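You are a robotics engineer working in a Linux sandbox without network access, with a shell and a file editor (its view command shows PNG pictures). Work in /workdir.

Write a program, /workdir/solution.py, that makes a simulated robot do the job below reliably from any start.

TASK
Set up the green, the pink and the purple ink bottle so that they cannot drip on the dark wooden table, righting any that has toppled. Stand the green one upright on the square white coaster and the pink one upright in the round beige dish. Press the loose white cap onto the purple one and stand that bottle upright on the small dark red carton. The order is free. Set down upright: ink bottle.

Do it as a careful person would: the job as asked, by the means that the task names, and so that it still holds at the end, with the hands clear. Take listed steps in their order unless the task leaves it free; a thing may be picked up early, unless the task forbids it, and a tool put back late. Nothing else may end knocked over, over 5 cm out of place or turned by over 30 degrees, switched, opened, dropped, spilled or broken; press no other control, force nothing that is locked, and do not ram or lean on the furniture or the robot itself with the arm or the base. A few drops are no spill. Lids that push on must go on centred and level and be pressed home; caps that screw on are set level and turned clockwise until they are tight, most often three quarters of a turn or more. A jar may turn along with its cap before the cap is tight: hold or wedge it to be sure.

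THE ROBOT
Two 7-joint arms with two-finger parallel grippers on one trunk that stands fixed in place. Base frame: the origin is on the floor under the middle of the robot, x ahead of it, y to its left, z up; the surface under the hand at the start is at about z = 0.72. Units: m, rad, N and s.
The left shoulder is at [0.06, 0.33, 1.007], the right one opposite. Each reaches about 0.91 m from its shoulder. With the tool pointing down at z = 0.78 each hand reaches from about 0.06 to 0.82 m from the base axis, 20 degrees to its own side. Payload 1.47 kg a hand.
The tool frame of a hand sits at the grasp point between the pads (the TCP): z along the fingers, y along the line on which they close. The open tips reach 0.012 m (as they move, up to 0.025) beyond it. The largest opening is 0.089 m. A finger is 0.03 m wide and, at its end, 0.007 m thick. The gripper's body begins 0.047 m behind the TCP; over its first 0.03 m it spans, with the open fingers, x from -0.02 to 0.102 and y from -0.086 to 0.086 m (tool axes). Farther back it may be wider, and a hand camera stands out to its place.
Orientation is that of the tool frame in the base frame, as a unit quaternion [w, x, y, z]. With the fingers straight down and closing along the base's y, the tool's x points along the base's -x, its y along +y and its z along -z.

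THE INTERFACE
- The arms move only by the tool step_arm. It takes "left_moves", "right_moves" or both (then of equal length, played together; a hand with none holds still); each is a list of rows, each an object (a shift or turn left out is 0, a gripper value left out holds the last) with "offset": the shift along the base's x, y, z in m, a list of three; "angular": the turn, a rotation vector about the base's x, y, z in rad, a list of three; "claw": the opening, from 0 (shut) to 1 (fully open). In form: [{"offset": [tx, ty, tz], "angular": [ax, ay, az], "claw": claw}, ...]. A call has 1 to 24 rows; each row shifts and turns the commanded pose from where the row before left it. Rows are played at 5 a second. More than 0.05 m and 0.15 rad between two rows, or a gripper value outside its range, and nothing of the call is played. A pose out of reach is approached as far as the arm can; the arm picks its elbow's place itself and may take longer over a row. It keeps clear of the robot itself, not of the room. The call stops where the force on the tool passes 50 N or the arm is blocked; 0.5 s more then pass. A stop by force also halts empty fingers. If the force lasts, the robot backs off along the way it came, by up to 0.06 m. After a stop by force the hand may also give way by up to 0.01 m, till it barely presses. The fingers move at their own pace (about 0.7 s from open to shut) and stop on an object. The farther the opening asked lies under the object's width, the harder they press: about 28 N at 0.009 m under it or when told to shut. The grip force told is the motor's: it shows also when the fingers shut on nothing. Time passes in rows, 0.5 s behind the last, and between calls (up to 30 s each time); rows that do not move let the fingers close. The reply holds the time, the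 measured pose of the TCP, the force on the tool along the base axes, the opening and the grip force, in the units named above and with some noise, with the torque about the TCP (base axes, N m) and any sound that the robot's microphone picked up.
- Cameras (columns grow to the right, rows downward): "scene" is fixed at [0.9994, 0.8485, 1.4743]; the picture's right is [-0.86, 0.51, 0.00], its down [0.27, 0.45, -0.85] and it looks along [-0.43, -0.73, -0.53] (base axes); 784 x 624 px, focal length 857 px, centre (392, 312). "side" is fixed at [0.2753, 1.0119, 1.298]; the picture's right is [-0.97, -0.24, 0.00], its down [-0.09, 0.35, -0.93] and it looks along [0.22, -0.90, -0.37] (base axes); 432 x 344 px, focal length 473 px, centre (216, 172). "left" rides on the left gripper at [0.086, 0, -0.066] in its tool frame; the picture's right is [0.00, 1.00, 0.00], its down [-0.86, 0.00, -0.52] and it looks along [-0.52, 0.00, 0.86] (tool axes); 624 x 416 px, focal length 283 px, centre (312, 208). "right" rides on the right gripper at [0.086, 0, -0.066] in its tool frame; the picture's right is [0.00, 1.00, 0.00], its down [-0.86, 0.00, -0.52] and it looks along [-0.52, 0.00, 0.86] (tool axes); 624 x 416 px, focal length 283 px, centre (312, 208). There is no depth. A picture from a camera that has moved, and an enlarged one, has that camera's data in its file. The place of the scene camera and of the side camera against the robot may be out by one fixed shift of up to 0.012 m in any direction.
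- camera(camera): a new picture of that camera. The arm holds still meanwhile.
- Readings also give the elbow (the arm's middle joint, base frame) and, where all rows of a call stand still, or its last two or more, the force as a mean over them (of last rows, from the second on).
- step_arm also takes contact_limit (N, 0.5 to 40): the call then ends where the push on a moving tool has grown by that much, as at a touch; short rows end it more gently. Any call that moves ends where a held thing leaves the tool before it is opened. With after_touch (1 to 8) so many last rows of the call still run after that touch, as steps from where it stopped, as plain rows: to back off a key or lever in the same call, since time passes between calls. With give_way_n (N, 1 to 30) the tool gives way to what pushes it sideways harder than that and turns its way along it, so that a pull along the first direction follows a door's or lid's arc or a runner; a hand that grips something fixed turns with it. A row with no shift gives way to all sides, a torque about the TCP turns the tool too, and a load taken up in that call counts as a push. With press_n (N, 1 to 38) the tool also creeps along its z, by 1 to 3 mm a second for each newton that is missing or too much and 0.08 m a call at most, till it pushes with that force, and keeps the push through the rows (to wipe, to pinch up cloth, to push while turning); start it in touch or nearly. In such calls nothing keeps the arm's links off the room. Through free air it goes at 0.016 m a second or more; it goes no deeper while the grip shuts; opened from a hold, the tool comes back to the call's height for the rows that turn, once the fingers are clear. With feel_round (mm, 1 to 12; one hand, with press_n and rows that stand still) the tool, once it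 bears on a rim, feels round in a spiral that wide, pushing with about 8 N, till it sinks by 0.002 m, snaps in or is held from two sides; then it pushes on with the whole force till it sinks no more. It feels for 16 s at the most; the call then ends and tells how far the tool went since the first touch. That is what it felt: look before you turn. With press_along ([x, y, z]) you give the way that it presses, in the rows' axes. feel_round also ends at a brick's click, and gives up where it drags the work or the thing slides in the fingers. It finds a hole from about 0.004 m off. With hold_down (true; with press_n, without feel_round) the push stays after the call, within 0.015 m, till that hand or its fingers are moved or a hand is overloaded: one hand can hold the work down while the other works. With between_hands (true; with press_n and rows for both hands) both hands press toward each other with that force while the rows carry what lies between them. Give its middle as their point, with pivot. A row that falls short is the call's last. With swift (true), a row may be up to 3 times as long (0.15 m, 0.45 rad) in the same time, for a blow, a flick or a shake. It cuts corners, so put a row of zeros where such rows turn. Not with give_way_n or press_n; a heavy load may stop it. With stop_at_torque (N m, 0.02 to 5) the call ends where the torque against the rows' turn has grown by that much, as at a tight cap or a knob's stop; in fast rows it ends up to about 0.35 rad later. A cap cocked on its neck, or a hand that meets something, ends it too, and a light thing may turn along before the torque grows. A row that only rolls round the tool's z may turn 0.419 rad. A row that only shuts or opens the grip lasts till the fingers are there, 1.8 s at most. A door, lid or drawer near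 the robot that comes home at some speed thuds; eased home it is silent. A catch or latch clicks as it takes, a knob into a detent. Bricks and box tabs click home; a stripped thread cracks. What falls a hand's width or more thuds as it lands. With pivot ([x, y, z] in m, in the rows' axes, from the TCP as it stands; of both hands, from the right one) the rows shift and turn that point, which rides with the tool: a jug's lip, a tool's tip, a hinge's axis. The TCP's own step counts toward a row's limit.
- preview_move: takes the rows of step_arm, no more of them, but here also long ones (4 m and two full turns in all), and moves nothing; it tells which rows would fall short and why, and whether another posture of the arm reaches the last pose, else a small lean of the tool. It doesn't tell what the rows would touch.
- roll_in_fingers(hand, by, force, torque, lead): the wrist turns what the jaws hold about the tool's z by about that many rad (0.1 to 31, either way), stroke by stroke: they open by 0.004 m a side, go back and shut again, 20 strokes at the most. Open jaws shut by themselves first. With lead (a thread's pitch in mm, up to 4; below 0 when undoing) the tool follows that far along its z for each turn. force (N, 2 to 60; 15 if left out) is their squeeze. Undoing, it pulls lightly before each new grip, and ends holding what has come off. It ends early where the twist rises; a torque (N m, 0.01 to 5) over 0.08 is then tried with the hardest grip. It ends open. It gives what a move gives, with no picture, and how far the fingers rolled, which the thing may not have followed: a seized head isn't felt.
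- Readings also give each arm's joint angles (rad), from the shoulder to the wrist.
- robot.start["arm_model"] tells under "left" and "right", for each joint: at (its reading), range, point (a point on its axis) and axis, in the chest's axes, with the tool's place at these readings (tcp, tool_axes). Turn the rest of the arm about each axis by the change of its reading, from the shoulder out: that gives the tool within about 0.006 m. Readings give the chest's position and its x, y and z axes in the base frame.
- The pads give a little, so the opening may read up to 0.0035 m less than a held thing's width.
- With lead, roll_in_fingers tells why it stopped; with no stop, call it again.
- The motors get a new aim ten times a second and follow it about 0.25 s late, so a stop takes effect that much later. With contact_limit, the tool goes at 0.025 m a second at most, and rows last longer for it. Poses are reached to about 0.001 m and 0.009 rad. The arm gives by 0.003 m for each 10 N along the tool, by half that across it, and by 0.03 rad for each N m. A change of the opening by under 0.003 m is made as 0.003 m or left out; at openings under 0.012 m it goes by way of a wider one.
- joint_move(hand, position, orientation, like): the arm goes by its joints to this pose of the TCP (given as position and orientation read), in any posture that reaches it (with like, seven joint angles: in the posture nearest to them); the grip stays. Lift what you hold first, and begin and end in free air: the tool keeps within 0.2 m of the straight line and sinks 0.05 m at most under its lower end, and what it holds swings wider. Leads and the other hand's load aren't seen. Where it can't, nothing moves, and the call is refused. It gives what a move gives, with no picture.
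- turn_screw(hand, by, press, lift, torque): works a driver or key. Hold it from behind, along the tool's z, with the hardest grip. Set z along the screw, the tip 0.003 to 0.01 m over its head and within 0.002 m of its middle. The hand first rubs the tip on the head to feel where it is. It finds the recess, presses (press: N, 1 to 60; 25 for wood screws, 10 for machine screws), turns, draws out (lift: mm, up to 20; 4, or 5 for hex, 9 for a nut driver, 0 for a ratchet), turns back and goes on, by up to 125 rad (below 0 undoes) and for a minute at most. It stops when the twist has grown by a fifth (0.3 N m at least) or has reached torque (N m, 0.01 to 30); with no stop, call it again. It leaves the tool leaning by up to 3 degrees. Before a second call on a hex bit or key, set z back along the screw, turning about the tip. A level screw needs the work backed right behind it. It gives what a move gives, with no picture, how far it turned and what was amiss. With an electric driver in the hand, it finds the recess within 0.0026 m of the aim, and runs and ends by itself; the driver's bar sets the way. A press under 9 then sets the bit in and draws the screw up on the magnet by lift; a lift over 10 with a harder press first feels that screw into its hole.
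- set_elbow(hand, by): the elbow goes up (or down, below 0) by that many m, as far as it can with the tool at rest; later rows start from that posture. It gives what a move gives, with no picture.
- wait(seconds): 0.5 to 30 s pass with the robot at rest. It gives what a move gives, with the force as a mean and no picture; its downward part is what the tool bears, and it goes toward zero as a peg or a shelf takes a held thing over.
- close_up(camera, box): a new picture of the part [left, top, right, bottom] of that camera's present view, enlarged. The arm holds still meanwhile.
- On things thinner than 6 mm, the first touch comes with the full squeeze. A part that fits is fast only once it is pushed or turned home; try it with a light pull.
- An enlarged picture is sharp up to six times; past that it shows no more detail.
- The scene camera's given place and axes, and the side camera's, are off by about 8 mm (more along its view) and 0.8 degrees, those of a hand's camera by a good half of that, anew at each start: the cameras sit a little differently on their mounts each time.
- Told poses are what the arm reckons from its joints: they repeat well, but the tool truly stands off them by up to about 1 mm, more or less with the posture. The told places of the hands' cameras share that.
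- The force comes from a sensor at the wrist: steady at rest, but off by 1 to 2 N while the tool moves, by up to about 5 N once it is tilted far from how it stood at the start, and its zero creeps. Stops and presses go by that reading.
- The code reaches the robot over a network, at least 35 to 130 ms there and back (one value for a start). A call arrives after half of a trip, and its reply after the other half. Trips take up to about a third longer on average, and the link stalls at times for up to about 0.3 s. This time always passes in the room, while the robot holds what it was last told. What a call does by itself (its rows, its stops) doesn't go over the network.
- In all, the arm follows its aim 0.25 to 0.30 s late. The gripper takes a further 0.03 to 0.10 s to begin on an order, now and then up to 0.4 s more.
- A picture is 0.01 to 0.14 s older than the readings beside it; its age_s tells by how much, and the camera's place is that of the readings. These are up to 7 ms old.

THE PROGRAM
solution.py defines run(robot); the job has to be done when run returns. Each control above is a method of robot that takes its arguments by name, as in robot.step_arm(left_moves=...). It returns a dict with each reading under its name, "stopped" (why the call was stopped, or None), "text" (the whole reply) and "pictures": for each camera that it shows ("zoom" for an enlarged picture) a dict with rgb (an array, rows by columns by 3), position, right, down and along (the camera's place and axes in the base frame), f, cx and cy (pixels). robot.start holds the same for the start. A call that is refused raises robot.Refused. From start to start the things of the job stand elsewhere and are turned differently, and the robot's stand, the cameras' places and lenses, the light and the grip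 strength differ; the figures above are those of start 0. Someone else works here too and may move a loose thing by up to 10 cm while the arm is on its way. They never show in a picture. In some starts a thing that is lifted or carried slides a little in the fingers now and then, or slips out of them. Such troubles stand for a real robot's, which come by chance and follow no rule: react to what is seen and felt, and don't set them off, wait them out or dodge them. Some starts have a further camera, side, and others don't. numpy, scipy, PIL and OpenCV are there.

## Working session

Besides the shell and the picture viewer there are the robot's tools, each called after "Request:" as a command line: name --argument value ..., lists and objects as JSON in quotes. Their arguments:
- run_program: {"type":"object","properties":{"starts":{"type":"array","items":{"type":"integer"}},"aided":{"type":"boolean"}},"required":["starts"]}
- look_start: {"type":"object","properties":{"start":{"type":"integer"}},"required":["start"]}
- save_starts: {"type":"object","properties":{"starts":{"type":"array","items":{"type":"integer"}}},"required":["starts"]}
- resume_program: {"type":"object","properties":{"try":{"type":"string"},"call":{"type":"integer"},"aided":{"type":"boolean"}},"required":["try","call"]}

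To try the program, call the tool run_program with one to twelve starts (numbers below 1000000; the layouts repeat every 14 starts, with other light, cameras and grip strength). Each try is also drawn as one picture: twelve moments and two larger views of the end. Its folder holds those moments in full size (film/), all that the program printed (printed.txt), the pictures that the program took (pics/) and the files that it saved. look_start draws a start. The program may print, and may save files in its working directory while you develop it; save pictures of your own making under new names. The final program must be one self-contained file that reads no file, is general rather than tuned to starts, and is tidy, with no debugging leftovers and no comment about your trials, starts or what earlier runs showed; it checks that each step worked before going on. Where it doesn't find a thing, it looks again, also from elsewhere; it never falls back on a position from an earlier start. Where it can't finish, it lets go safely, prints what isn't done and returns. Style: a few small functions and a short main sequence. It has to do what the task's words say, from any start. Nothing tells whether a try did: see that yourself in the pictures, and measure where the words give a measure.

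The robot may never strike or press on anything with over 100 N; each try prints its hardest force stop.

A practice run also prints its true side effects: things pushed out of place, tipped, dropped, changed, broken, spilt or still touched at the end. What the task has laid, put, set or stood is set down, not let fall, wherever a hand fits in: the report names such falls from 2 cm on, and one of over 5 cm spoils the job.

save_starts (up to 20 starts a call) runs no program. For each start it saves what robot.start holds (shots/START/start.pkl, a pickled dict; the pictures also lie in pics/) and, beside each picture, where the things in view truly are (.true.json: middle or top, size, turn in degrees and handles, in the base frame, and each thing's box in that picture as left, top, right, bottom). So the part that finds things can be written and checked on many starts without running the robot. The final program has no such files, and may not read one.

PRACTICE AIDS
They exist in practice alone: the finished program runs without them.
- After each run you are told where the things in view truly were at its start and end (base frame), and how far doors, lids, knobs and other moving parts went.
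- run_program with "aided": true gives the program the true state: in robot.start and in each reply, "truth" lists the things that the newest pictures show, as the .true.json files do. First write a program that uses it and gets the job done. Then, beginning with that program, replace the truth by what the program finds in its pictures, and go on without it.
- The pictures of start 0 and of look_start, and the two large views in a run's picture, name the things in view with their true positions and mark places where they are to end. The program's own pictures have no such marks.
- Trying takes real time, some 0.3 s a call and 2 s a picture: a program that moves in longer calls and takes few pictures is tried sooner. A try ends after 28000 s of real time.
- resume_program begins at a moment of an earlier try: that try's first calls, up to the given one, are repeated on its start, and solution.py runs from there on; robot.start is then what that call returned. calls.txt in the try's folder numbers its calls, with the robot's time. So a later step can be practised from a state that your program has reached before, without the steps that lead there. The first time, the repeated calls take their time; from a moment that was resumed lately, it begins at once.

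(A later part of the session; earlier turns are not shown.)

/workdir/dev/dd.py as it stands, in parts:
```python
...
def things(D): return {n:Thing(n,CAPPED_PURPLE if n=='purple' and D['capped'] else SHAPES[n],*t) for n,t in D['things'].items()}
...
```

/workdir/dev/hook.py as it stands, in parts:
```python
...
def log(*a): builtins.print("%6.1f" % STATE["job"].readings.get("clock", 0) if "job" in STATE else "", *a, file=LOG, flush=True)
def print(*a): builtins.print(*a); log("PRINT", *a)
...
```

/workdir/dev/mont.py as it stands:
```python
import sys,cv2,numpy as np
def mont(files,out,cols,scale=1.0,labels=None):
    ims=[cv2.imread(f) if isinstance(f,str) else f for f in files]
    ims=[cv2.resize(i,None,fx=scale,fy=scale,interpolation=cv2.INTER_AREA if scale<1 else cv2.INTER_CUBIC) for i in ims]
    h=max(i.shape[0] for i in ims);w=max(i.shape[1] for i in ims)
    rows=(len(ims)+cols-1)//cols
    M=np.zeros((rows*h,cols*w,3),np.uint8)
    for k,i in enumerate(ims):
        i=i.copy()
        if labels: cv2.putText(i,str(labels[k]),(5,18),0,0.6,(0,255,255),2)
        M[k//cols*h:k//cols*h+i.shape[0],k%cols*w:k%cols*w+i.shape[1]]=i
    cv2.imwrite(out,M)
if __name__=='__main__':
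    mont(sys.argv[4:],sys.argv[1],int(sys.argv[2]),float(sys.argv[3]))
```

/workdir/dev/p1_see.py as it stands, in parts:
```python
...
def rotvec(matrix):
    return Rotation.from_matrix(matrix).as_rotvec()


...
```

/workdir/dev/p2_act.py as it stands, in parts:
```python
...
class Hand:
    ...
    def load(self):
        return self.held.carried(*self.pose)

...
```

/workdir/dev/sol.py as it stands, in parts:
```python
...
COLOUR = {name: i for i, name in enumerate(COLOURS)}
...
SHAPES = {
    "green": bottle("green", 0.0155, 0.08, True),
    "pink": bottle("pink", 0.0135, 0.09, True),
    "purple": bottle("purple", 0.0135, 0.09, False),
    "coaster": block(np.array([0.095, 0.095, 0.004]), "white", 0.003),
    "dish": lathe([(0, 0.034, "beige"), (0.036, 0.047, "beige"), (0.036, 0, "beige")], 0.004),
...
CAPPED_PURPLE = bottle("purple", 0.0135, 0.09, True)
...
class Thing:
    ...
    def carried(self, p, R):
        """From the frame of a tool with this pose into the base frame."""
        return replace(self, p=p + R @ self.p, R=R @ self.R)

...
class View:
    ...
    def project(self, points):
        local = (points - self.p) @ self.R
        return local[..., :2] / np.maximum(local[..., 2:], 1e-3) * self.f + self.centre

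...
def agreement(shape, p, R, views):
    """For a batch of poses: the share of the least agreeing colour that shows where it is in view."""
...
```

```bash
cd /workdir && ls runs | tail -4; cat > dev/lg.sh <<'E'
#!/bin/bash
# usage: lg.sh run [from] [to] : high-level log lines
grep -v "^ *[0-9.]*   *#" /workdir/runs/$1/log.txt | grep -v "^ *[0-9.]*     " | grep -v "loose cap" | cut -c1-170 | sed -n "${2:-1},${3:-999}p"
E
chmod +x dev/lg.sh; dev/lg.sh 008_start28 1 75
```

```text
007_start32
008_start28
008_start36
008_start37
  38.7 cap on top cap p[0.6292, -0.0466, 0.8104] a[0.0, 0.0, 1.0] err [9.2, -143.6, -19.6] tilt 0/0 off [6.1, -6.3, 0.0] views 9 merit 0.09
  38.7 SURVEY table 0.7204 undone ['pink', 'green', 'purple', 'cap']
  38.7 PLAN cap right cost 0.4 a0 h19 hd75/15 gap21/25
  38.7 TAKE
  65.0 refit cap p[0.531, 0.03, 0.7204] a[0.0, 0.0, 1.0] err [1.0, 0.0, 0.4] tilt 0/0
  71.6 SET_DOWN
  76.5 refit purple p[0.6222, -0.0406, 0.7204] a[0.0, 0.0, 1.0] err [0.2, -0.6, 0.4] tilt 0/0
  76.5 load cap p[0.6242, -0.0402, 0.8359] a[-0.0, -0.0, 1.0] err [1.2, -0.2, -0.1] tilt 0/0 
  82.8 refit cap p[0.6227, -0.0404, 0.8104] a[0.0, 0.0, 1.0] err [0.7, -0.4, -0.6] tilt 0/0
  88.0 PRESS_CAP
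  92.3 refit purple p[0.6227, -0.0406, 0.7204] a[0.0, 0.0, 1.0] err [0.7, -0.6, 0.4] tilt 0/0
  92.3 cap on top cap p[0.6231, -0.0409, 0.8104] a[0.0, 0.0, 1.0] err [1.1, -0.9, -0.6] tilt 0/0 off [0.3, -0.3, 0.0] views 3 merit 0.61
 112.0 PLAN pink right cost 1.6 a88 h64 hd-16/44 gap11/30
 112.0 TAKE
 116.7 refit pink p[0.6496, 0.0283, 0.7347] a[0.96, -0.28, 0.01] err [1.8, -1.4, 1.1] tilt 89/90
 124.9 SET_DOWN
 133.5 refit dish p[0.4722, 0.1272, 0.7204] a[0.0, 0.0, 1.0] err [1.2, 0.2, 0.4] tilt 0/0
 133.5 load pink p[0.4766, 0.1265, 0.7731] a[0.01, 0.01, 1.0] err [-0.1, -0.1, 0.1] tilt 0/1 CHANGED [-1.7, 0.0, 2.8]
 138.8 vacated? dish False [[0.13, 0.52], [0.08, 0.06], [0.05, 0.46]]
 141.5 vacated? dish False [[0.13, 0.65], [0.08, 0.55], [0.03, 0.63]]
 141.5 vacated? pink False [[0.13, 0.58], [0.07, 0.66], [0.02, 0.79]]
 141.5 refit pink p[0.4728, 0.1268, 0.7254] a[0.0, 0.0, 1.0] err [0.8, -0.2, 0.4] tilt 0/0
 146.9 PLAN green left cost 0.3 a35 h65 hd-45/-45 gap21/23
 146.9 TAKE
 150.5 refit green p[0.6208, 0.0962, 0.7509] a[0.0, 0.0, 1.0] err [0.8, -0.8, 0.9] tilt 0/0
 159.8 SET_DOWN
 165.6 refit coaster p[0.4966, -0.1844, 0.7204] a[0.0, 0.0, 1.0] err [1.6, -0.4, 0.4] tilt 0/0
 165.6 load green p[0.5276, -0.2141, 0.7588] a[-0.38, 0.37, 0.85] err [16.6, -17.2, 4.7] tilt 31/0 CHANGED [14.7, 0.0, 7.8]
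 168.4 refit coaster p[0.4958, -0.1837, 0.7204] a[0.0, 0.0, 1.0] err [0.8, 0.3, 0.4] tilt 0/0
 168.4 PRINT Looking again: the green is not seen in the hand
 168.4 BACK_OFF
 176.3 SURVEY table 0.7204 undone ['green', 'purple']
 176.3 SET_DOWN
 181.4 refit coaster p[0.4958, -0.1838, 0.7204] a[0.0, 0.0, 1.0] err [0.8, 0.2, 0.4] tilt 0/0
 181.4 PRINT Looking again: the green is not seen in the hand
 181.4 BACK_OFF
 189.3 SURVEY table 0.7204 undone ['green', 'purple']
 189.3 SET_DOWN
 193.8 refit coaster p[0.4957, -0.1841, 0.7204] a[0.0, 0.0, 1.0] err [0.7, -0.1, 0.4] tilt 0/0
 193.8 PRINT Looking again: the green is not seen in the hand
 193.8 BACK_OFF
 201.4 SURVEY table 0.7204 undone ['green', 'purple']
 201.4 PUT_ASIDE
 247.3 SURVEY table 0.7204 undone ['green', 'purple']
 247.3 PLAN green left cost 0.9 a88 h54 hd-46/-45 gap27/30
 247.3 TAKE
 261.5 refit green p[0.4544, -0.0133, 0.7372] a[0.7, -0.71, -0.01] err [1.4, 0.1, 1.0] tilt 90/90
 270.2 SET_DOWN
 277.2 refit coaster p[0.4965, -0.1833, 0.7204] a[0.0, 0.0, 1.0] err [1.5, 0.7, 0.4] tilt 0/0
 277.2 load green p[0.496, -0.185, 0.7501] a[-0.0, 0.0, 1.0] err [-1.1, 1.0, 1.1] tilt 0/0 
 284.6 refit green p[0.4989, -0.1852, 0.7244] a[0.0, 0.0, 1.0] err [0.9, -1.2, 0.4] tilt 0/0
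 292.3 PLAN purple right cost 0.3 a50 h75 hd0/29 gap22/29
 292.3 TAKE
 295.8 refit purple p[0.6224, -0.0403, 0.7204] a[0.0, 0.0, 1.0] err [0.4, -0.3, 0.4] tilt 0/0
 304.9 SET_DOWN
 309.2 PRINT Looking again: the right hand fell short
 309.2 BACK_OFF
 310.1 PRINT While backing off: the right hand fell short
 315.4 SURVEY table 0.7204 undone ['purple']
 315.4 HAND_OVER
 317.5 PRINT Looking again: the right hand fell short
 317.5 BACK_OFF
 324.4 SURVEY table 0.7204 undone ['purple']
 324.4 HAND_OVER
 325.9 PRINT Looking again: the right hand fell short
 325.9 BACK_OFF
 332.2 SURVEY table 0.7204 undone ['purple']
 332.2 PUT_ASIDE
 334.9 PRINT Looking again: the right hand fell short
 334.9 BACK_OFF
 335.7 PRINT While backing off: the right hand fell short
 345.4 vacated? dish False [[0.01, 0.1], [0.12, 0.36], [0.06, 0.58], [0.05, 0.44]]
 345.4 SURVEY table 0.7204 undone ['purple']
 345.4 PUT_ASIDE
 346.6 PRINT Looking again: the right hand fell short
```

View /workdir/runs/008_start28/film.png

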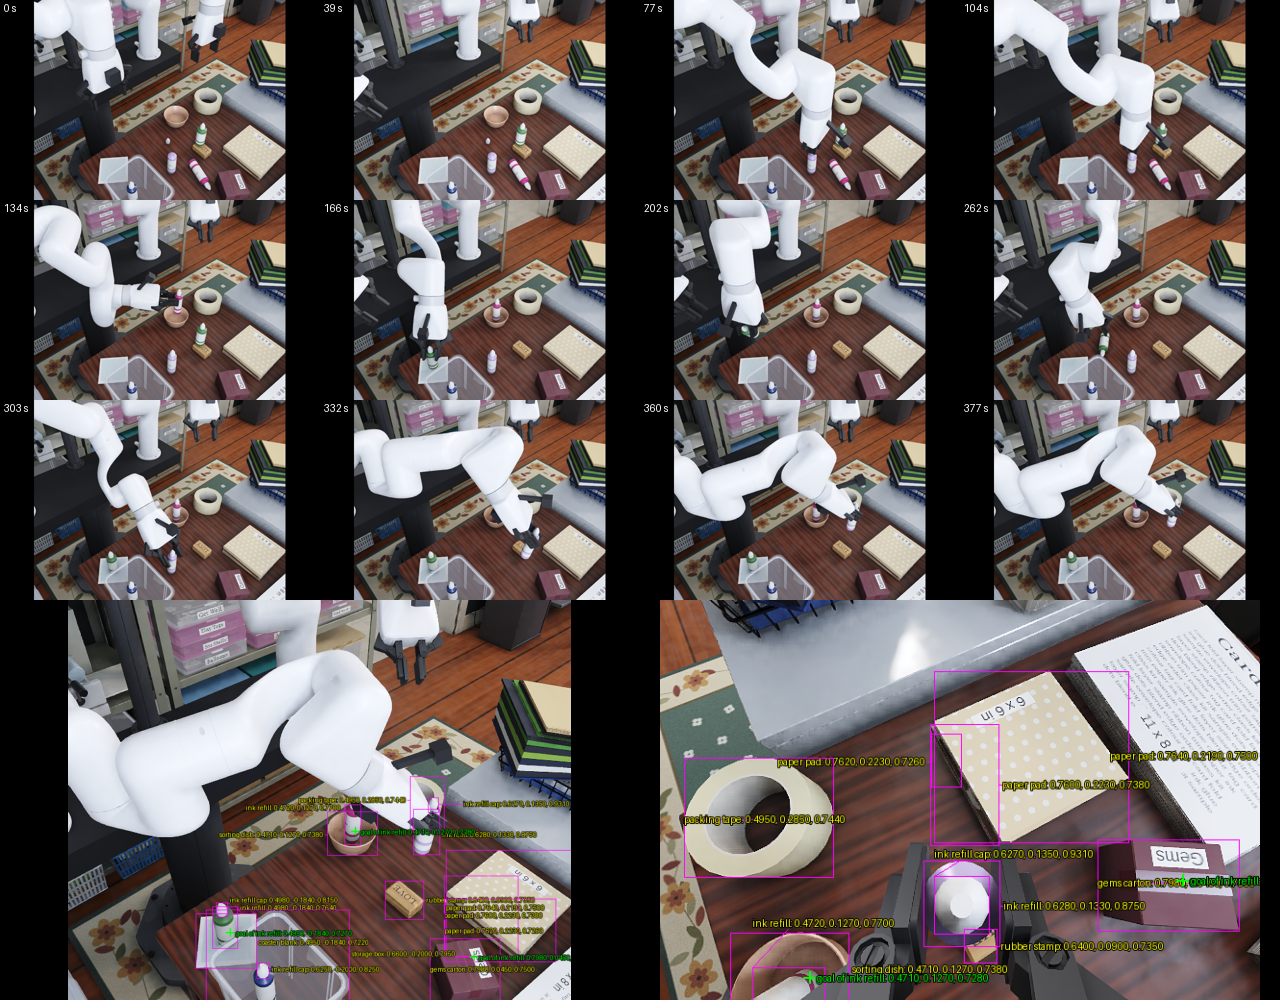

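```bash
cd /workdir && awk '$1>=292 && $1<=326' runs/008_start28/log.txt | grep "#" | cut -c1-260 | head -24; echo; dev/lg.sh 008_start37 | grep -v "cap on top\|vacated\|BACK_OFF\|SURVEY" | sed -n '1,8p;30,75p' | cut -c1-150
```

```text
 292.3   #272 step_ r 8 [0.5643, -0.0406, 0.8446] F [0.5, -0.1, 0.8] w 0.0488 q [1.2, 0.6, -0.4, 2.1, 1.4, -0.5, -0.5]  
 295.8   #279 step_ r 1 [0.5745, -0.0399, 0.835] F [0.3, -0.1, 0.8] w 0.0488 q [1.2, 0.7, -0.4, 2.1, 1.3, -0.5, -0.5]  
 297.1   #280 step_ r 2 [0.6172, -0.04, 0.8004] F [0.1, -0.3, 0.8] w 0.0488 q [1.1, 0.8, -0.4, 1.9, 1.2, -0.4, -0.4]  
 299.9   #281 step_ r 2 [0.6177, -0.0405, 0.8002] F [0.0, -0.2, 0.8] w 0.0488 q [1.1, 0.8, -0.4, 1.9, 1.2, -0.4, -0.4]  
 300.9   #282 step_ r 2 [0.6177, -0.0402, 0.8002] F [0.0, -0.1, 0.9] w 0.0488 q [1.1, 0.8, -0.4, 1.9, 1.2, -0.4, -0.4]  
 301.9   #283 step_ r 2 [0.6165, -0.0405, 0.7993] F [0.4, -0.2, 0.9] w 0.0488 q [1.1, 0.8, -0.4, 1.9, 1.2, -0.4, -0.4]  
 302.9   #287 step_ r 1 [0.617, -0.0405, 0.7992] F [0.3, 0.0, 0.6] w 0.0272 q [1.1, 0.8, -0.4, 2.0, 1.2, -0.4, -0.4]  
 304.9   #289 step_ r 4 [0.6158, -0.0403, 0.9049] F [0.6, 0.1, 0.0] w 0.0272 q [1.0, 0.6, -0.2, 1.7, 1.9, -0.5, -1.3]  
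 306.5   #290 step_ r 7 [0.7554, 0.0237, 0.9037] F [0.3, -0.2, 0.1] w 0.0272 q [0.4, 1.2, 0.9, 0.5, 2.0, -0.7, -2.7]  
 309.2   #291 step_ r 1 [0.7536, 0.0229, 0.9206] F [0.3, -0.5, 0.6] w 0.0272 q [0.4, 1.3, 1.0, 0.5, 1.9, -0.8, -2.7]  
 310.1   #293 step_ l 7 [0.6454, 0.2689, 1.0003] F [0.5, 0.0, -0.5] w 0.02 q [2.0, -0.8, -1.9, 1.7, 0.3, 1.0, -1.6]  
 312.4   #295 step_ l 7 [0.4409, 0.2798, 1.0309] F [0.7, 0.0, -0.7] w 0.02 q [0.4, -0.9, -0.4, 2.9, 0.4, 0.4, -0.9]  
 315.4   #298 preview right hand would fall short: row 1, 2 (row 1: the arm is stretched; short by 0.045 m and 0.122 rad; another posture of the arm reaches the last pose)
 315.4   #299 preview right hand would fall short: row 1, 2 (row 1: the arm is stretched; short by 0.045 m and 0.384 rad; another posture of the arm reaches the last pose)
 315.4   #300 preview right hand would fall short: row 1, 2 (row 1: the arm is stretched; short by 0.045 m and 0.14 rad; another posture of the arm reaches the last pose)
 315.4   #301 step_ r 15 [0.7069, 0.0233, 0.9231] F [0.3, 0.1, 0.2] w 0.0272 q [0.3, 1.3, 1.3, 0.6, 1.6, -1.1, -2.8]  
 317.5   #302 step_ r 1 [0.7048, 0.0223, 0.9307] F [0.3, 0.0, 0.1] w 0.0272 q [0.3, 1.2, 1.3, 0.6, 1.6, -1.1, -2.8]  
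 318.4   #304 step_ l 8 [0.659, 0.295, 1.0008] F [0.5, -0.1, -0.5] w 0.02 q [2.2, -0.9, -2.0, 1.4, 0.2, 1.3, -1.7]  
 321.4   #306 step_ l 8 [0.4404, 0.2785, 1.0297] F [0.5, 0.0, -0.6] w 0.02 q [0.4, -0.8, -0.4, 2.8, 0.5, 0.4, -1.0]  
 324.4   #309 preview right hand would fall short: row 1, 2 (row 1: the arm is stretched; short by 0.092 m and 0.209 rad; another posture of the arm reaches the last pose)
 324.4   #310 preview right hand would fall short: row 1, 2 (row 1: the arm is stretched; short by 0.094 m and 0.349 rad; another posture of the arm reaches the last pose)
 324.4   #311 preview right hand would fall short: row 1, 2 (row 1: the arm is stretched; short by 0.093 m and 0.332 rad; another posture of the arm reaches the last pose)
 324.4   #312 step_ r 12 [0.7053, 0.0223, 0.9302] F [0.4, -0.1, 0.3] w 0.0272 q [0.3, 1.2, 1.3, 0.6, 1.6, -1.1, -2.8]  
 325.9   #313 step_ r 1 [0.7054, 0.0211, 0.931] F [0.1, 0.0, 0.1] w 0.0272 q [0.3, 1.2, 1.3, 0.6, 1.6, -1.1, -2.8]  

  37.9 PLAN cap right cost 0.7 a0 h19 hd89/29 gap11/30
  37.9 TAKE
  63.8 refit cap p[0.5309, 0.079, 0.7194] a[0.0, 0.0, 1.0] err [0.9, -1.0, -0.6] tilt 0/0
  71.7 SET_DOWN
  76.7 refit purple p[0.574, 0.0155, 0.7194] a[0.0, 0.0, 1.0] err [0.0, -0.5, -0.6] tilt 0/0
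  76.7 load cap p[0.5829, 0.0197, 0.8334] a[-0.17, -0.1, 0.98] err [4.0, 2.5, -2.8] tilt 11/0 CHANGED [6.2, 0.0, 2.3]
  79.1 PRINT Looking again: the purple does not look as expected
  87.2 SET_DOWN
 286.4 load pink p[0.5292, 0.0402, 0.9002] a[0.0, -0.9, 0.43] err [0.4, -1.4, 0.7] tilt 64/64 
 286.4 PLAN pink right cost 0.8 a35 h75 hd66/44 gap10/30
 286.4 TAKE
 291.0 PRINT Looking again: the right hand was stopped: stopped in row 8 (right hand): the arm was blocked (forearm on something outside); the command
 299.3 HAND_OVER
 301.1 load pink p[0.53, 0.0408, 0.9] a[-0.0, -0.9, 0.43] err [-0.0, -0.8, 0.4] tilt 64/65 
 301.1 PLAN pink right cost 0.8 a35 h75 hd66/44 gap10/30
 301.1 TAKE
 305.7 load pink p[0.5299, 0.0405, 0.8997] a[-0.0, -0.9, 0.43] err [-0.1, -0.1, 0.2] tilt 64/65 
 320.9 PRINT Looking again: the pink cannot be set down
 326.0 HAND_OVER
 334.7 PRINT Looking again: the right hand fell short
 339.5 PUT_ASIDE
 389.5 PLAN pink left cost 0.2 a50 h75 hd-60/-15 gap30/30
 389.5 TAKE
 405.5 refit pink p[0.4856, -0.1351, 0.7194] a[0.0, 0.0, 1.0] err [0.6, -0.1, -0.6] tilt 0/0
 413.8 SET_DOWN
 419.2 refit dish p[0.4735, 0.1881, 0.7194] a[0.0, 0.0, 1.0] err [4.5, -1.9, -0.6] tilt 0/0
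 419.2 load pink p[0.4712, 0.1883, 0.774] a[-0.0, -0.0, 1.0] err [0.2, -0.9, 0.0] tilt 0/0 
 427.9 refit pink p[0.4749, 0.1872, 0.7244] a[0.0, 0.0, 1.0] err [0.9, -0.8, -0.6] tilt 0/0
 433.3 PLAN green right cost 0.2 a20 h65 hd29/29 gap25/29
 433.3 TAKE
 439.0 refit green p[0.6211, 0.1468, 0.7491] a[0.0, 0.0, 1.0] err [1.1, -0.2, -0.9] tilt 0/0
 446.3 SET_DOWN
 448.0 PRINT Looking again: the green left the fingers
 488.8 PLAN green left cost 0.3 a20 h65 hd-29/-15 gap25/27
 488.8 TAKE
 503.0 refit green p[0.6215, 0.1453, 0.7492] a[0.0, 0.0, 1.0] err [0.5, 0.3, -0.8] tilt 0/0
 509.7 SET_DOWN
 515.5 refit coaster p[0.5017, 0.0019, 0.7194] a[0.0, 0.0, 1.0] err [1.7, -0.1, -0.6] tilt 0/0
 515.5 load green p[0.5032, 0.0007, 0.746] a[-0.01, 0.0, 1.0] err [1.6, -0.3, 1.0] tilt 0/0 CHANGED [0.4, 0.0, 2.8]
 524.9 refit green p[0.5004, 0.0025, 0.7234] a[0.0, 0.0, 1.0] err [1.4, 0.5, -0.6] tilt 0/0
 529.9 PRINT Looking again: no safe move is in sight
 529.9 PRINT Not done: purple, cap
 529.9 END real 1156
```

```bash
cd /workdir && awk '$1>=270 && $1<=340' runs/008_start37/log.txt | grep "#" | grep -v "step_ l [678] " | cut -c1-230 | head -34; echo; dev/lg.sh 008_start36 | grep -v "cap on top\|vacated\|BACK_OFF\|SURVEY" | sed -n '1,22p' | cut -c1-150;  grep "#" runs/008_start36/log.txt | awk '$1>=330' | cut -c1-200 | head -12
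```

```text
 272.4   #216 step_ l 2 [0.6623, 0.0679, 0.8182] F [-0.6, 0.0, -0.4] w 0.038 q [0.4, 0.7, -0.0, 1.6, -0.0, 0.7, 0.2]  
 274.2   #223 step_ l 1 [0.665, 0.0689, 0.804] F [-0.8, 0.2, -0.6] w 0.038 q [0.5, 0.7, -0.1, 1.6, 0.0, 0.7, 0.2]  
 276.3   #224 step_ l 2 [0.6737, 0.0655, 0.7507] F [-0.5, -0.2, -0.5] w 0.038 q [0.5, 0.8, -0.1, 1.5, 0.0, 0.6, 0.2]  
 279.1   #228 step_ l 1 [0.6735, 0.0656, 0.7508] F [-0.5, -0.2, -0.6] w 0.0275 q [0.5, 0.8, -0.1, 1.5, 0.0, 0.6, 0.2]  
 280.7   #229 step_ l 3 [0.673, 0.0654, 0.8252] F [-0.2, -0.5, -1.3] w 0.0275 q [0.5, 0.7, -0.1, 1.5, 0.0, 0.8, 0.2]  
 282.6   #230 step_ l 16 [0.5178, 0.0156, 0.9249] F [-0.7, -0.1, -2.2] w 0.0275 q [1.6, 0.4, -1.2, 2.5, -0.5, -0.7, -0.2]  
 286.4   #238 step_ r 8 [0.4867, -0.1362, 0.9508] F [0.3, -0.3, -0.2] w 0.0419 q [1.6, -1.4, -1.5, 2.7, 0.6, -0.2, -1.5]  stopped in row 8 (right hand): the arm was blocked (forearm on somethi
 291.0   #240 step_ r 2 [0.4719, -0.1439, 1.0303] F [0.0, -0.2, -0.1] w 0.0419 q [1.5, -1.3, -1.2, 2.8, 0.7, -0.0, -1.2]  
 292.2   #241 joint r 0 [0.4403, -0.2798, 1.0289] F [0.2, -0.3, -0.2] w 0.0419 q [0.4, -0.9, -0.4, 2.9, 0.3, 0.4, -0.9]  
 294.3   #242 step_ r 7 [0.6683, -0.2705, 0.9997] F [0.1, -0.2, -0.3] w 0.02 q [2.2, -0.8, -2.0, 1.5, 0.2, 1.1, -1.6]  
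 296.3   #244 step_ r 7 [0.4406, -0.2808, 1.0309] F [0.1, -0.4, -0.4] w 0.02 q [0.4, -0.9, -0.4, 2.8, 0.4, 0.4, -0.9]  
 299.3   #247 step_ l 1 [0.5184, 0.0162, 0.9245] F [-0.8, 0.0, -1.8] w 0.0275 q [1.6, 0.4, -1.2, 2.5, -0.5, -0.7, -0.2]  
 301.1   #255 step_ r 8 [0.4989, -0.0962, 0.9309] F [0.1, -0.1, -0.3] w 0.0419 q [1.8, -1.8, -1.6, 2.6, 0.6, -0.1, -1.6]  
 305.7   #262 step_ r 1 [0.5042, -0.0845, 0.9311] F [0.1, -0.2, -0.3] w 0.0419 q [1.8, -1.8, -1.6, 2.6, 0.6, -0.2, -1.6]  
 308.4   #263 step_ r 2 [0.5268, -0.0338, 0.9315] F [0.5, -0.3, -0.5] w 0.0419 q [2.1, -1.9, -1.6, 2.5, 0.5, -0.3, -1.6]  
 311.3   #264 step_ r 2 [0.527, -0.0333, 0.932] F [0.2, -0.4, -0.4] w 0.0419 q [2.1, -1.9, -1.6, 2.5, 0.5, -0.3, -1.6]  
 312.4   #268 step_ r 1 [0.527, -0.0333, 0.932] F [0.0, -1.0, 0.1] w 0.0275 q [2.1, -1.9, -1.6, 2.5, 0.5, -0.3, -1.6]  
 313.9   #269 step_ l 1 [0.5182, 0.0153, 0.9241] F [-1.0, -0.5, -1.4] w 0.0491 q [1.6, 0.4, -1.2, 2.5, -0.5, -0.7, -0.2]  
 315.0   #270 step_ l 2 [0.473, 0.0456, 0.9593] F [-1.1, -0.4, -2.3] w 0.0491 q [2.3, 0.3, -1.9, 2.7, -0.5, -0.6, -0.3]  
 316.0   #271 step_ l 2 [0.4613, 0.0535, 1.03] F [-0.8, -0.3, -1.8] w 0.0491 q [2.8, 0.4, -2.6, 2.6, -1.3, -0.4, 0.4]  
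 317.3   #272 joint l 0 [0.44, 0.2803, 1.0301] F [-0.5, -0.5, -1.4] w 0.0491 q [0.4, -0.9, -0.4, 2.9, 0.4, 0.4, -0.9]  
 320.9   #273 preview right hand would fall short: row 2, 3 (row 2: joint 1 at its end (1 is at the shoulder); short by 0.052 m and 0.244 rad; another posture of the arm re
 320.9   #274 preview right hand would fall short: row 2, 3 (row 2: joint 1 at its end (1 is at the shoulder); short by 0.042 m and 0.192 rad; another posture of the arm re
 320.9   #275 preview right hand would fall short: row 2, 3 (row 2: joint 1 at its end (1 is at the shoulder); short by 0.066 m and 0.314 rad; another posture of the arm re
 326.0   #282 preview right hand would fall short: row 2, 3 (row 2: joint 1 at its end (1 is at the shoulder); short by 0.052 m and 0.244 rad; another posture of the arm re
 326.0   #283 preview right hand would fall short: row 2, 3 (row 2: joint 1 at its end (1 is at the shoulder); short by 0.042 m and 0.192 rad; another posture of the arm re
 326.0   #284 preview right hand would fall short: row 2, 3 (row 2: joint 1 at its end (1 is at the shoulder); short by 0.066 m and 0.314 rad; another posture of the arm re
 326.0   #285 step_ r 2 [0.5268, -0.0324, 0.9624] F [0.4, -0.1, -1.1] w 0.0275 q [2.1, -1.8, -1.5, 2.5, 0.5, -0.3, -1.6]  
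 328.4   #286 step_ r 24 [0.5278, 0.022, 0.9624] F [-0.3, -0.3, -0.9] w 0.0275 q [3.1, -1.0, -1.6, 1.6, -1.5, 1.9, 0.5]  
 333.8   #287 step_ r 2 [0.5275, 0.0223, 0.9624] F [-0.3, -0.3, -0.9] w 0.0275 q [3.1, -1.0, -1.6, 1.6, -1.5, 1.9, 0.5]  
 339.5   #294 step_ r 10 [0.4817, -0.1369, 0.8398] F [0.0, -0.6, -1.2] w 0.0275 q [1.9, -1.5, -1.6, 2.6, -2.0, 1.1, 0.9]  

  39.2 PLAN cap left cost 1.6 a-12 h19 hd-45/-15 gap27/6
  39.2 TAKE
  64.8 refit cap p[0.5309, 0.0298, 0.7186] a[0.0, 0.0, 1.0] err [0.9, -0.2, -1.4] tilt 0/0
  71.5 SET_DOWN
  77.8 PRINT Looking again: the purple does not look as expected
  84.5 SET_DOWN
  88.7 PRINT Looking again: the purple does not look as expected
  96.2 SET_DOWN
 101.8 PRINT Looking again: the purple does not look as expected
 109.3 PUT_ASIDE
 163.4 PLAN cap left cost 2.4 a0 h19 hd-90/0 gap14/3
 163.4 PLAN pink left cost 6.3 a125 h4 hd-5/-66 gap0/30
 163.4 PLAN green left cost 0.2 a50 h65 hd-29/-45 gap24/27
 163.4 TAKE
 180.4 refit green p[0.6213, 0.0968, 0.7491] a[0.0, 0.0, 1.0] err [1.3, -0.2, -0.9] tilt 0/0
 191.2 SET_DOWN
 195.5 refit coaster p[0.588, -0.0714, 0.7186] a[0.0, 0.0, 1.0] err [1.0, -0.4, -1.4] tilt 0/0
 195.5 load green p[0.585, -0.0678, 0.7475] a[0.03, -0.03, 1.0] err [-0.9, -0.9, -1.5] tilt 2/1 CHANGED [-1.6, 0.0, -0.9]
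 206.3 refit green p[0.5912, -0.0727, 0.7226] a[0.0, 0.0, 1.0] err [1.2, 0.3, -1.4] tilt 0/0
 212.0 PLAN cap left cost 1.5 a-12 h19 hd-75/0 gap26/8
 212.0 TAKE
 216.7 refit cap p[0.562, 0.165, 0.7208] a[0.0, 0.0, 1.0] err [2.0, -1.0, 0.8] tilt 0/0
 330.2   #265 step_ r 2 [0.5423, 0.0555, 0.7477] F [-0.7, 0.4, 0.6] w 0.0365 q [0.6, 0.9, 0.1, 1.3, -0.1, 1.2, -0.3]  
 331.2   #266 step_ r 2 [0.5423, 0.0555, 0.7477] F [-0.6, 0.3, 0.6] w 0.0365 q [0.6, 0.9, 0.1, 1.3, -0.1, 1.2, -0.3]  
 332.2   #267 step_ r 2 [0.5427, 0.0544, 0.7489] F [-0.7, 0.3, 0.7] w 0.0365 q [0.6, 0.9, 0.1, 1.3, -0.1, 1.2, -0.3]  
 333.3   #271 step_ r 1 [0.5427, 0.0545, 0.7488] F [-0.7, 0.3, 0.5] w 0.0147 q [0.6, 0.9, 0.1, 1.3, -0.1, 1.2, -0.3]  
 334.9   #273 step_ r 7 [0.5426, 0.0539, 0.9423] F [-0.7, 0.7, 0.6] w 0.0147 q [0.6, 0.8, 0.1, 1.0, -0.1, 1.6, -0.3]  
 338.2   #274 step_ r 10 [0.4402, -0.1616, 0.9431] F [0.1, 0.0, -0.1] w 0.0147 q [0.4, 0.0, -0.0, 2.1, 0.0, 1.3, 0.1]  
 340.9   #275 step_ r 3 [0.4398, -0.1597, 0.8666] F [-0.4, 0.0, 0.2] w 0.0147 q [0.4, 0.1, -0.0, 2.2, 0.0, 1.1, 0.1]  
 342.9   #282 step_ r 3 [0.4086, -0.1709, 0.8667] F [-0.2, 0.2, 0.1] w 0.0147 q [0.5, -0.1, -0.0, 2.5, 0.0, 0.8, 0.2]  
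 345.3   #289 step_ r 2 [0.4159, -0.169, 0.8507] F [0.2, 0.5, -0.2] w 0.0147 q [0.4, -0.1, -0.0, 2.6, -0.0, 0.6, 0.2]  
 347.5   #296 step_ r 5 [0.4107, -0.1696, 0.857] F [0.0, -0.1, 0.6] w 0.0147 q [0.4, 0.1, -0.0, 2.2, 0.0, 1.1, 0.1]  
 350.4   #303 step_ r 3 [0.4081, -0.1708, 0.8637] F [-0.5, -0.4, 0.9] w 0.0147 q [0.5, 0.3, -0.1, 2.0, 0.1, 1.4, 0.1]  
 352.9   #304 step_ r 1 [0.4078, -0.1709, 0.8785] F [-0.3, -0.3, 0.8] w 0.0147 q [0.5, 0.2, -0.1, 2.0, 0.1, 1.4, 0.1]  
```

```bash
cd /workdir && python - <<'E'
import pickle,numpy as np
S=pickle.load(open('shots/0/start.pkl','rb'))
for h in ('left','right'):
    M=S['arm_model'][h]; print(h,type(M), list(M.keys()) if isinstance(M,dict) else len(M))
    for k,v in M.items():
        if isinstance(v,list) and isinstance(v[0],dict):
            for j in v: print('  ',j)
        else: print(' ',k,v)
print([k for k in S.keys()])
E
ls dev
```

```text
left <class 'dict'> ['at', 'range', 'point', 'axis', 'slides', 'tcp', 'tool_axes']
  at [1.06692, -0.41382, -0.39287, 2.0848, -0.15586, 1.44286, -2.41815]
  range [[-3.05433, 3.05433], [-2.02458, 2.05949], [-3.05433, 3.05433], [-0.05236, 3.15905], [-3.05433, 3.05433], [-1.65806, 3.10669], [-3.05433, 3.05433]]
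  point [[0.06, 0.33, 0.0], [0.06, 0.33, 0.0], [0.0031, 0.4332, 0.2683], [0.0422, 0.404, 0.2878], [0.3119, 0.1815, 0.3203], [0.3119, 0.1815, 0.3203], [0.3689, 0.1311, 0.2234]]
  axis [[0.0, 0.0, -1.0], [0.8757, 0.4828, 0.0], [0.1941, -0.3521, -0.9156], [0.6398, 0.753, -0.1539], [-0.743, 0.6572, 0.1266], [0.6625, 0.749, 0.0001], [-0.0007, 0.0005, 1.0]]
  slides [False, False, False, False, False, False, False]
  tcp [0.369, 0.131, 0.0736]
  tool_axes [[-1.0, 0.0007, -0.0007], [0.0007, 1.0, -0.0005], [0.0007, -0.0005, -1.0]]
right <class 'dict'> ['at', 'range', 'point', 'axis', 'slides', 'tcp', 'tool_axes']
  at [1.4097, -0.56235, -0.83671, 2.14763, -0.41399, 1.40708, -2.41257]
  range [[-3.05433, 3.05433], [-2.02458, 2.05949], [-3.05433, 3.05433], [-0.05236, 3.15905], [-3.05433, 3.05433], [-1.65806, 3.10669], [-3.05433, 3.05433]]
  point [[0.06, -0.33, 0.0], [0.06, -0.33, 0.0], [0.0349, -0.4842, 0.2479], [0.0782, -0.4611, 0.2666], [0.3599, -0.252, 0.2812], [0.3599, -0.252, 0.2812], [0.4168, -0.2014, 0.1843]]
  axis [[0.0, 0.0, 1.0], [-0.9871, 0.1603, 0.0], [-0.0855, -0.5263, 0.846], [-0.5605, 0.7274, 0.3959], [0.7371, 0.6561, -0.1619], [-0.665, 0.7468, -0.0011], [0.0015, -0.0001, -1.0]]
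  slides [False, False, False, False, False, False, False]
  tcp [0.4171, -0.2014, 0.0345]
  tool_axes [[-1.0, 0.0015, -0.0015], [0.0015, 1.0, -0.0001], [0.0015, -0.0001, -1.0]]
['stopped', 'text', 'clock', 'left_position', 'left_orientation', 'left_ft_force', 'left_moment', 'left_gripper_width', 'left_grip_force', 'left_joint angles', 'left_elbow', 'right_position', 'right_orientation', 'right_ft_force', 'right_moment', 'right_gripper_width', 'right_grip_force', 'right_joint angles', 'right_elbow', 'chest position', 'chest axes', 'pictures', 'arm_model']
base.py
cal0.py
cal1.py
col0.py
col1.py
col2.py
coldata.pkl
dd.py
e1.py
e2.py
e3.py
e4.py
e5.py
grid.py
hook.py
lg.sh
m0.png
m1.png
m2.png
mk.sh
mont.py
p1_see.py
p1_see.v1
p2_act.py
p2_act.v1
short.py
sol.py
t1.py
t2.py
t3.py
t4.py
t5.py
truth.py
```

```bash
cd /workdir/dev && cat > fk.py <<'E'
import pickle,numpy as np
from scipy.spatial.transform import Rotation
S=pickle.load(open('/workdir/shots/0/start.pkl','rb'))
def fk(h,q):
    M=S['arm_model'][h]; R=np.eye(3); t=np.array(S['chest position']); P=[]
    for a,pt,ax,v in zip(M['at'],M['point'],M['axis'],q):
        pt=np.array(pt); P.append(t+R@pt); Q=Rotation.from_rotvec(np.array(ax)/np.linalg.norm(ax)*(v-a)).as_matrix(); t=t+R@(pt-Q@pt); R=R@Q
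    return np.array(P),t+R@M['tcp'],R@np.array(M['tool_axes']).T
E
python - <<'E'
from fk import *
for h,q in [('right',[1.6,-1.4,-1.5,2.7,0.6,-0.2,-1.5]),('right',[1.8,-1.8,-1.6,2.6,0.6,-0.1,-1.6]),('right',[2.1,-1.9,-1.6,2.5,0.5,-0.3,-1.6]),('right',[0.4,-0.9,-0.4,2.9,0.4,0.4,-0.9]),('right',[0.4,1.2,0.9,0.5,2.0,-0.7,-2.7]),('right',[1.2,0.6,-0.4,2.1,1.4,-0.5,-0.5]),('left',[1.6,0.4,-1.2,2.5,-0.5,-0.7,-0.2]),('right',[0]*7)]:
    P,p,R=fk(h,q); print(h,q,'elbow',P[3].round(2),'wrist',P[4].round(2),'tcp',p.round(3),'z',R[:,2].round(2),'x',R[:,0].round(2))
print(P.round(4))
from mont import mont
mont(['/workdir/start0/pics/000_side.png','/workdir/start0/pics/000_right.png','/workdir/runs/008_start37/film/'+sorted(__import__('os').listdir('/workdir/runs/008_start37/film'))[7]],'/tmp/a.png',3)
E
```

```text
right [1.6, -1.4, -1.5, 2.7, 0.6, -0.2, -1.5] elbow [ 0.12 -0.62  1.06] wrist [ 0.33 -0.34  1.03] tcp [ 0.518 -0.18   0.946] z [ 0.55  0.81 -0.21] x [ 0.5  -0.12  0.86]
right [1.8, -1.8, -1.6, 2.6, 0.6, -0.1, -1.6] elbow [ 0.18 -0.6   0.94] wrist [ 0.36 -0.3   0.99] tcp [ 0.504 -0.088  0.966] z [0.38 0.92 0.11] x [ 0.58 -0.33  0.74]
right [2.1, -1.9, -1.6, 2.5, 0.5, -0.3, -1.6] elbow [ 0.25 -0.54  0.91] wrist [ 0.37 -0.22  0.98] tcp [ 0.505 -0.006  0.935] z [0.35 0.94 0.04] x [ 0.61 -0.26  0.75]
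right [0.4, -0.9, -0.4, 2.9, 0.4, 0.4, -0.9] elbow [-0.12 -0.43  1.23] wrist [ 0.22 -0.35  1.15] tcp [ 0.426 -0.27   1.017] z [ 0.6   0.46 -0.66] x [0.55 0.36 0.75]
right [0.4, 1.2, 0.9, 0.5, 2.0, -0.7, -2.7] elbow [ 0.31 -0.18  1.08] wrist [0.59 0.02 1.15] tcp [0.74  0.075 0.949] z [ 0.7   0.41 -0.58] x [0.52 0.26 0.81]
right [1.2, 0.6, -0.4, 2.1, 1.4, -0.5, -0.5] elbow [ 0.15 -0.15  1.22] wrist [ 0.35 -0.01  0.96] tcp [ 0.577 -0.063  0.858] z [ 0.78 -0.04 -0.62] x [ 0.62 -0.08  0.78]
left [1.6, 0.4, -1.2, 2.5, -0.5, -0.7, -0.2] elbow [0.11 0.2  1.27] wrist [0.35 0.19 1.02] tcp [0.532 0.015 0.953] z [ 0.72 -0.48 -0.49] x [-0.15 -0.81  0.57]
right [0, 0, 0, 0, 0, 0, 0] elbow [ 0.11 -0.33  1.3 ] wrist [ 0.04 -0.33  1.64] tcp [-0.041 -0.33   1.889] z [-0.  0.  1.] x [-1. -0. -0.]
[[ 0.0602 -0.3299  1.0072]
 [ 0.0602 -0.3299  1.0072]
 [ 0.0602 -0.3298  1.3002]
 [ 0.1127 -0.3299  1.3002]
 [ 0.0352 -0.3299  1.6426]
 [ 0.0352 -0.3299  1.6426]
 [-0.0409 -0.3299  1.7396]]
```

View /tmp/a.png

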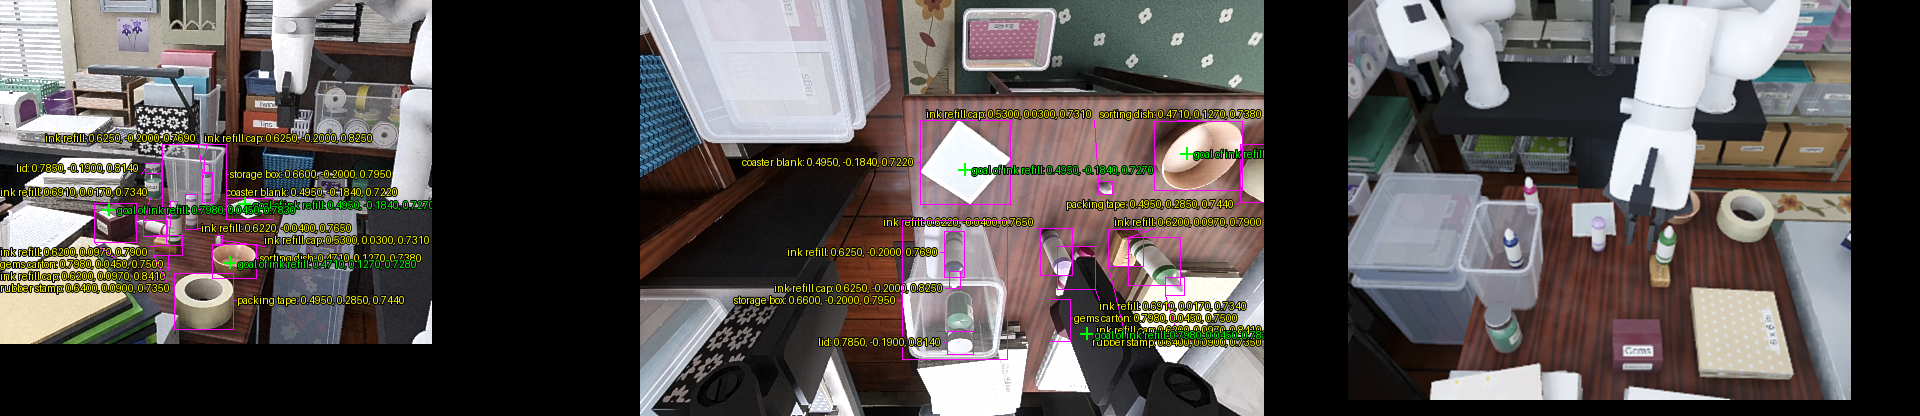

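```bash
cd /workdir/dev && ls ../runs/008_start28/d*look* ../runs/008_start37/d*look* ../runs/008_start36/d*look* | sed 's/.*start//' | tr '\n' ' ' | cut -c1-900; grep -n "165.6 load" -B4 ../runs/008_start28/log.txt | cut -c1-60; cat >> dd.py <<'E'
def pose(D,h):
    r=D['readings']; w,x,y,z=r[h+'_orientation']; return np.array(r[h+'_position']),Rotation.from_quat([x,y,z,w]).as_matrix()
def loads(D): return [Thing(v[0],CAPPED_PURPLE if v[0]=='purple' and D['capped'] else SHAPES[v[0]],v[1],v[2]).carried(*pose(D,h)) for h,v in D['held'].items() if v]
def show(v,ts,size=240,cls=None):
    src=v.rgb[...,::-1] if cls is None else cv2.cvtColor(np.uint8((v.maps[1:-1,1:-1,COLOUR[cls]]+1)*127),cv2.COLOR_GRAY2BGR)
    s=size/max(src.shape[:2]); im=cv2.resize(np.ascontiguousarray(src),None,fx=s,fy=s,interpolation=cv2.INTER_AREA)
    for t in ts: cv2.polylines(im,[np.int32(cv2.convexHull(np.float32(v.project(t.points)*s)))],True,(0,255,0),1)
    return im
def zooms(f):
    D,V=load(f); return D,V[3:]
E
```

```text
28/d031_look.pkl 28/d047_look.pkl 28/d060_look.pkl 28/d070_look.pkl 28/d093_look.pkl 28/d111_look.pkl 28/d124_look.pkl 28/d134_look.pkl 28/d153_look.pkl 28/d160_look.pkl 28/d177_look.pkl 28/d194_look.pkl 28/d236_look.pkl 28/d254_look.pkl 28/d268_look.pkl 28/d278_look.pkl 36/d029_look.pkl 36/d045_look.pkl 36/d062_look.pkl 36/d079_look.pkl 36/d124_look.pkl 36/d143_look.pkl 36/d159_look.pkl 36/d170_look.pkl 36/d186_look.pkl 36/d203_look.pkl 36/d220_look.pkl 36/d262_look.pkl 36/d281_look.pkl 36/d288_look.pkl 36/d295_look.pkl 36/d302_look.pkl 36/d319_look.pkl 36/d336_look.pkl 37/d031_look.pkl 37/d046_look.pkl 37/d053_look.pkl 37/d068_look.pkl 37/d083_look.pkl 37/d125_look.pkl 37/d143_look.pkl 37/d150_look.pkl 37/d165_look.pkl 37/d180_look.pkl 37/d222_look.pkl 37/d236_look.pkl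 37/d253_look.pkl 37/d261_look.pkl 37/d326_look.pkl 37/d343_look.pkl 37/d356_look.pkl 37/d366_look.pkl 37/d405_look.pkl
101- 159.8   #145 step_ l 3 [0.6174, 0.0988, 0.9097] F [0.5,
102- 161.3   #146 step_ l 11 [0.493, -0.1803, 0.9118] F [0.5
103- 164.3   #147 step_ l 4 [0.4935, -0.1802, 0.8201] F [0.6
104- 165.6 refit coaster p[0.4966, -0.1844, 0.7204] a[0.0, 0
105: 165.6 load green p[0.5276, -0.2141, 0.7588] a[-0.38, 0.
```

```bash
cd /workdir/dev && python - <<'E'
from dd import *
ims=[]
for f,sup,c1 in (('28/d153','coaster','green'),('37/d046','purple','purple'),('36/d045','purple','purple')):
    D,V=zooms('/workdir/runs/008_start%s_look.pkl'%f); L=loads(D); T=things(D)
    print(f,len(V),[ (round(float(agreement(t.shape,t.p[None],t.R[None],[v])[0]),2)) for t in L+[T[sup]] for v in V])
    row=[show(v,L+[T[sup]],220) for v in V]+[show(v,[],220,'white') for v in V]
    ims+=row+[np.zeros((220,220,3),np.uint8)]*(6-len(row))
mont(ims,'/tmp/a.png',6)
E
```

```text
28/d153 3 [0.6, 0.37, 0.72, 0.8, 0.75, 0.94]
37/d046 3 [0.01, 0.59, 0.34, 0.04, 0.58, 0.08]
36/d045 3 [0.9, 1.0, 0.08, 0.09, 0.01, 0.02]
```

View /tmp/a.png

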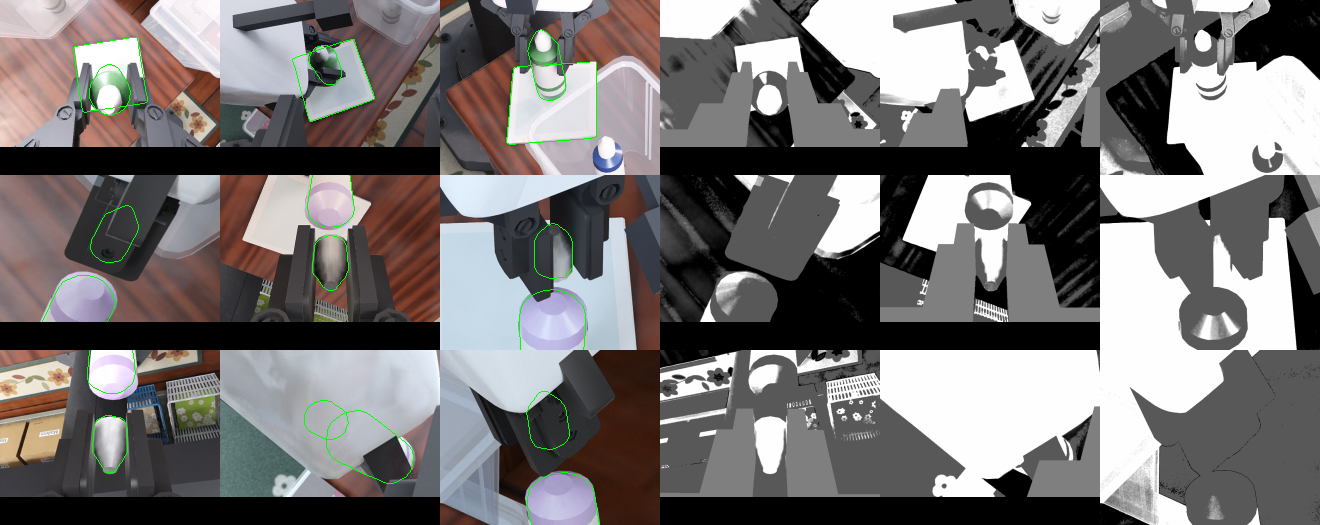

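```bash
cd /workdir/dev && cat > k1.py <<'E'
import itertools,time
from fk import *
from p1_see import turn,rotvec,X,Y,Z
for h in ('left','right'):
    M=S['arm_model'][h]; P,p,R=fk(h,np.zeros(7)); ax=[]
    for i in range(7):
        q=np.zeros(7); q[i]=.1; ax.append((rotvec(fk(h,q)[2]@R.T)*10).round(2).tolist())
    print(h,ax,R.round(2).tolist(),(P[3]-P[0]).round(4),(P[4]-P[3]).round(4),(p-P[4]).round(4))
E
python k1.py; grep -h "chest" ../runs/008_start37/calls.txt | head -2; python - <<'E'
import pickle,glob,numpy as np
for f in sorted(glob.glob('/workdir/shots/*/start.pkl'))[:19:3]:
    S=pickle.load(open(f,'rb')); print(S['chest position'],S['chest axes'][0],S['arm_model']['left']['point'][0],S['left_position'],S['right_position'],S['left_joint angles'])
E
```

```text
left [[0.0, -0.0, -1.0], [0.0, 1.0, -0.0], [-0.0, -0.0, -1.0], [0.0, 1.0, 0.0], [0.0, 0.0, -1.0], [0.0, 1.0, 0.0], [-0.0, 0.0, -1.0]] [[-1.0, -0.0, 0.0], [0.0, -1.0, -0.0], [0.0, -0.0, 1.0]] [0.0525 0.     0.293 ] [-0.0774  0.      0.3425] [-0.076   0.      0.2468]
right [[0.0, 0.0, 1.0], [-0.0, 1.0, -0.0], [-0.0, 0.0, 1.0], [-0.0, 1.0, -0.0], [-0.0, 0.0, 1.0], [-0.0, 1.0, -0.0], [-0.0, 0.0, 1.0]] [[-1.0, 0.0, -0.0], [-0.0, -1.0, 0.0], [-0.0, 0.0, 1.0]] [ 0.0525 -0.      0.293 ] [-0.0775 -0.      0.3425] [-0.076   0.      0.2468]
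[0.0002, 0.0001, 1.0072] [1.0, -0.0004, 0.0] [0.06, 0.33, 0.0] [0.369, 0.1308, 1.0806] [0.417, -0.2016, 1.0415] [1.066, -0.414, -0.393, 2.084, -0.155, 1.443, -2.417]
[-0.0001, -0.0001, 1.0069] [1.0, -0.0004, 0.0] [0.06, 0.33, 0.0] [0.4411, 0.1407, 1.0527] [0.4026, -0.2299, 1.0863] [0.787, -0.192, -0.297, 1.991, -0.058, 1.335, -2.632]
[0.0001, 0.0, 1.007] [1.0, -0.0004, 0.0] [0.06, 0.33, 0.0] [0.4265, 0.1793, 1.0507] [0.4235, -0.1869, 1.0588] [0.686, -0.291, -0.257, 2.089, -0.075, 1.335, -2.684]
[0.0, -0.0, 1.0071] [1.0, -0.0004, 0.0] [0.06, 0.33, 0.0] [0.3872, 0.2533, 1.071] [0.4278, -0.1765, 1.0657] [0.606, -0.51, -0.284, 2.197, -0.14, 1.44, -2.77]
[-0.0001, -0.0001, 1.0069] [1.0, -0.0004, 0.0] [0.06, 0.33, 0.0] [0.5085, 0.0828, 0.9916] [0.3837, -0.259, 1.0686] [0.089, 0.14, 0.442, 1.817, -0.063, 1.201, -2.594]
[0.0001, -0.0, 1.007] [1.0, -0.0004, 0.0] [0.06, 0.33, 0.0] [0.4167, 0.2023, 1.0262] [0.5129, -0.2163, 0.9958] [0.667, -0.353, -0.278, 2.21, -0.099, 1.274, -2.707]
[-0.0001, 0.0001, 1.0072] [1.0, 0.0, 0.0] [0.06, 0.33, 0.0] [0.4638, 0.3239, 1.0168] [0.4858, -0.0947, 1.0766] [-1.023, -0.424, 0.887, 2.143, 0.339, 1.292, 2.864]
```

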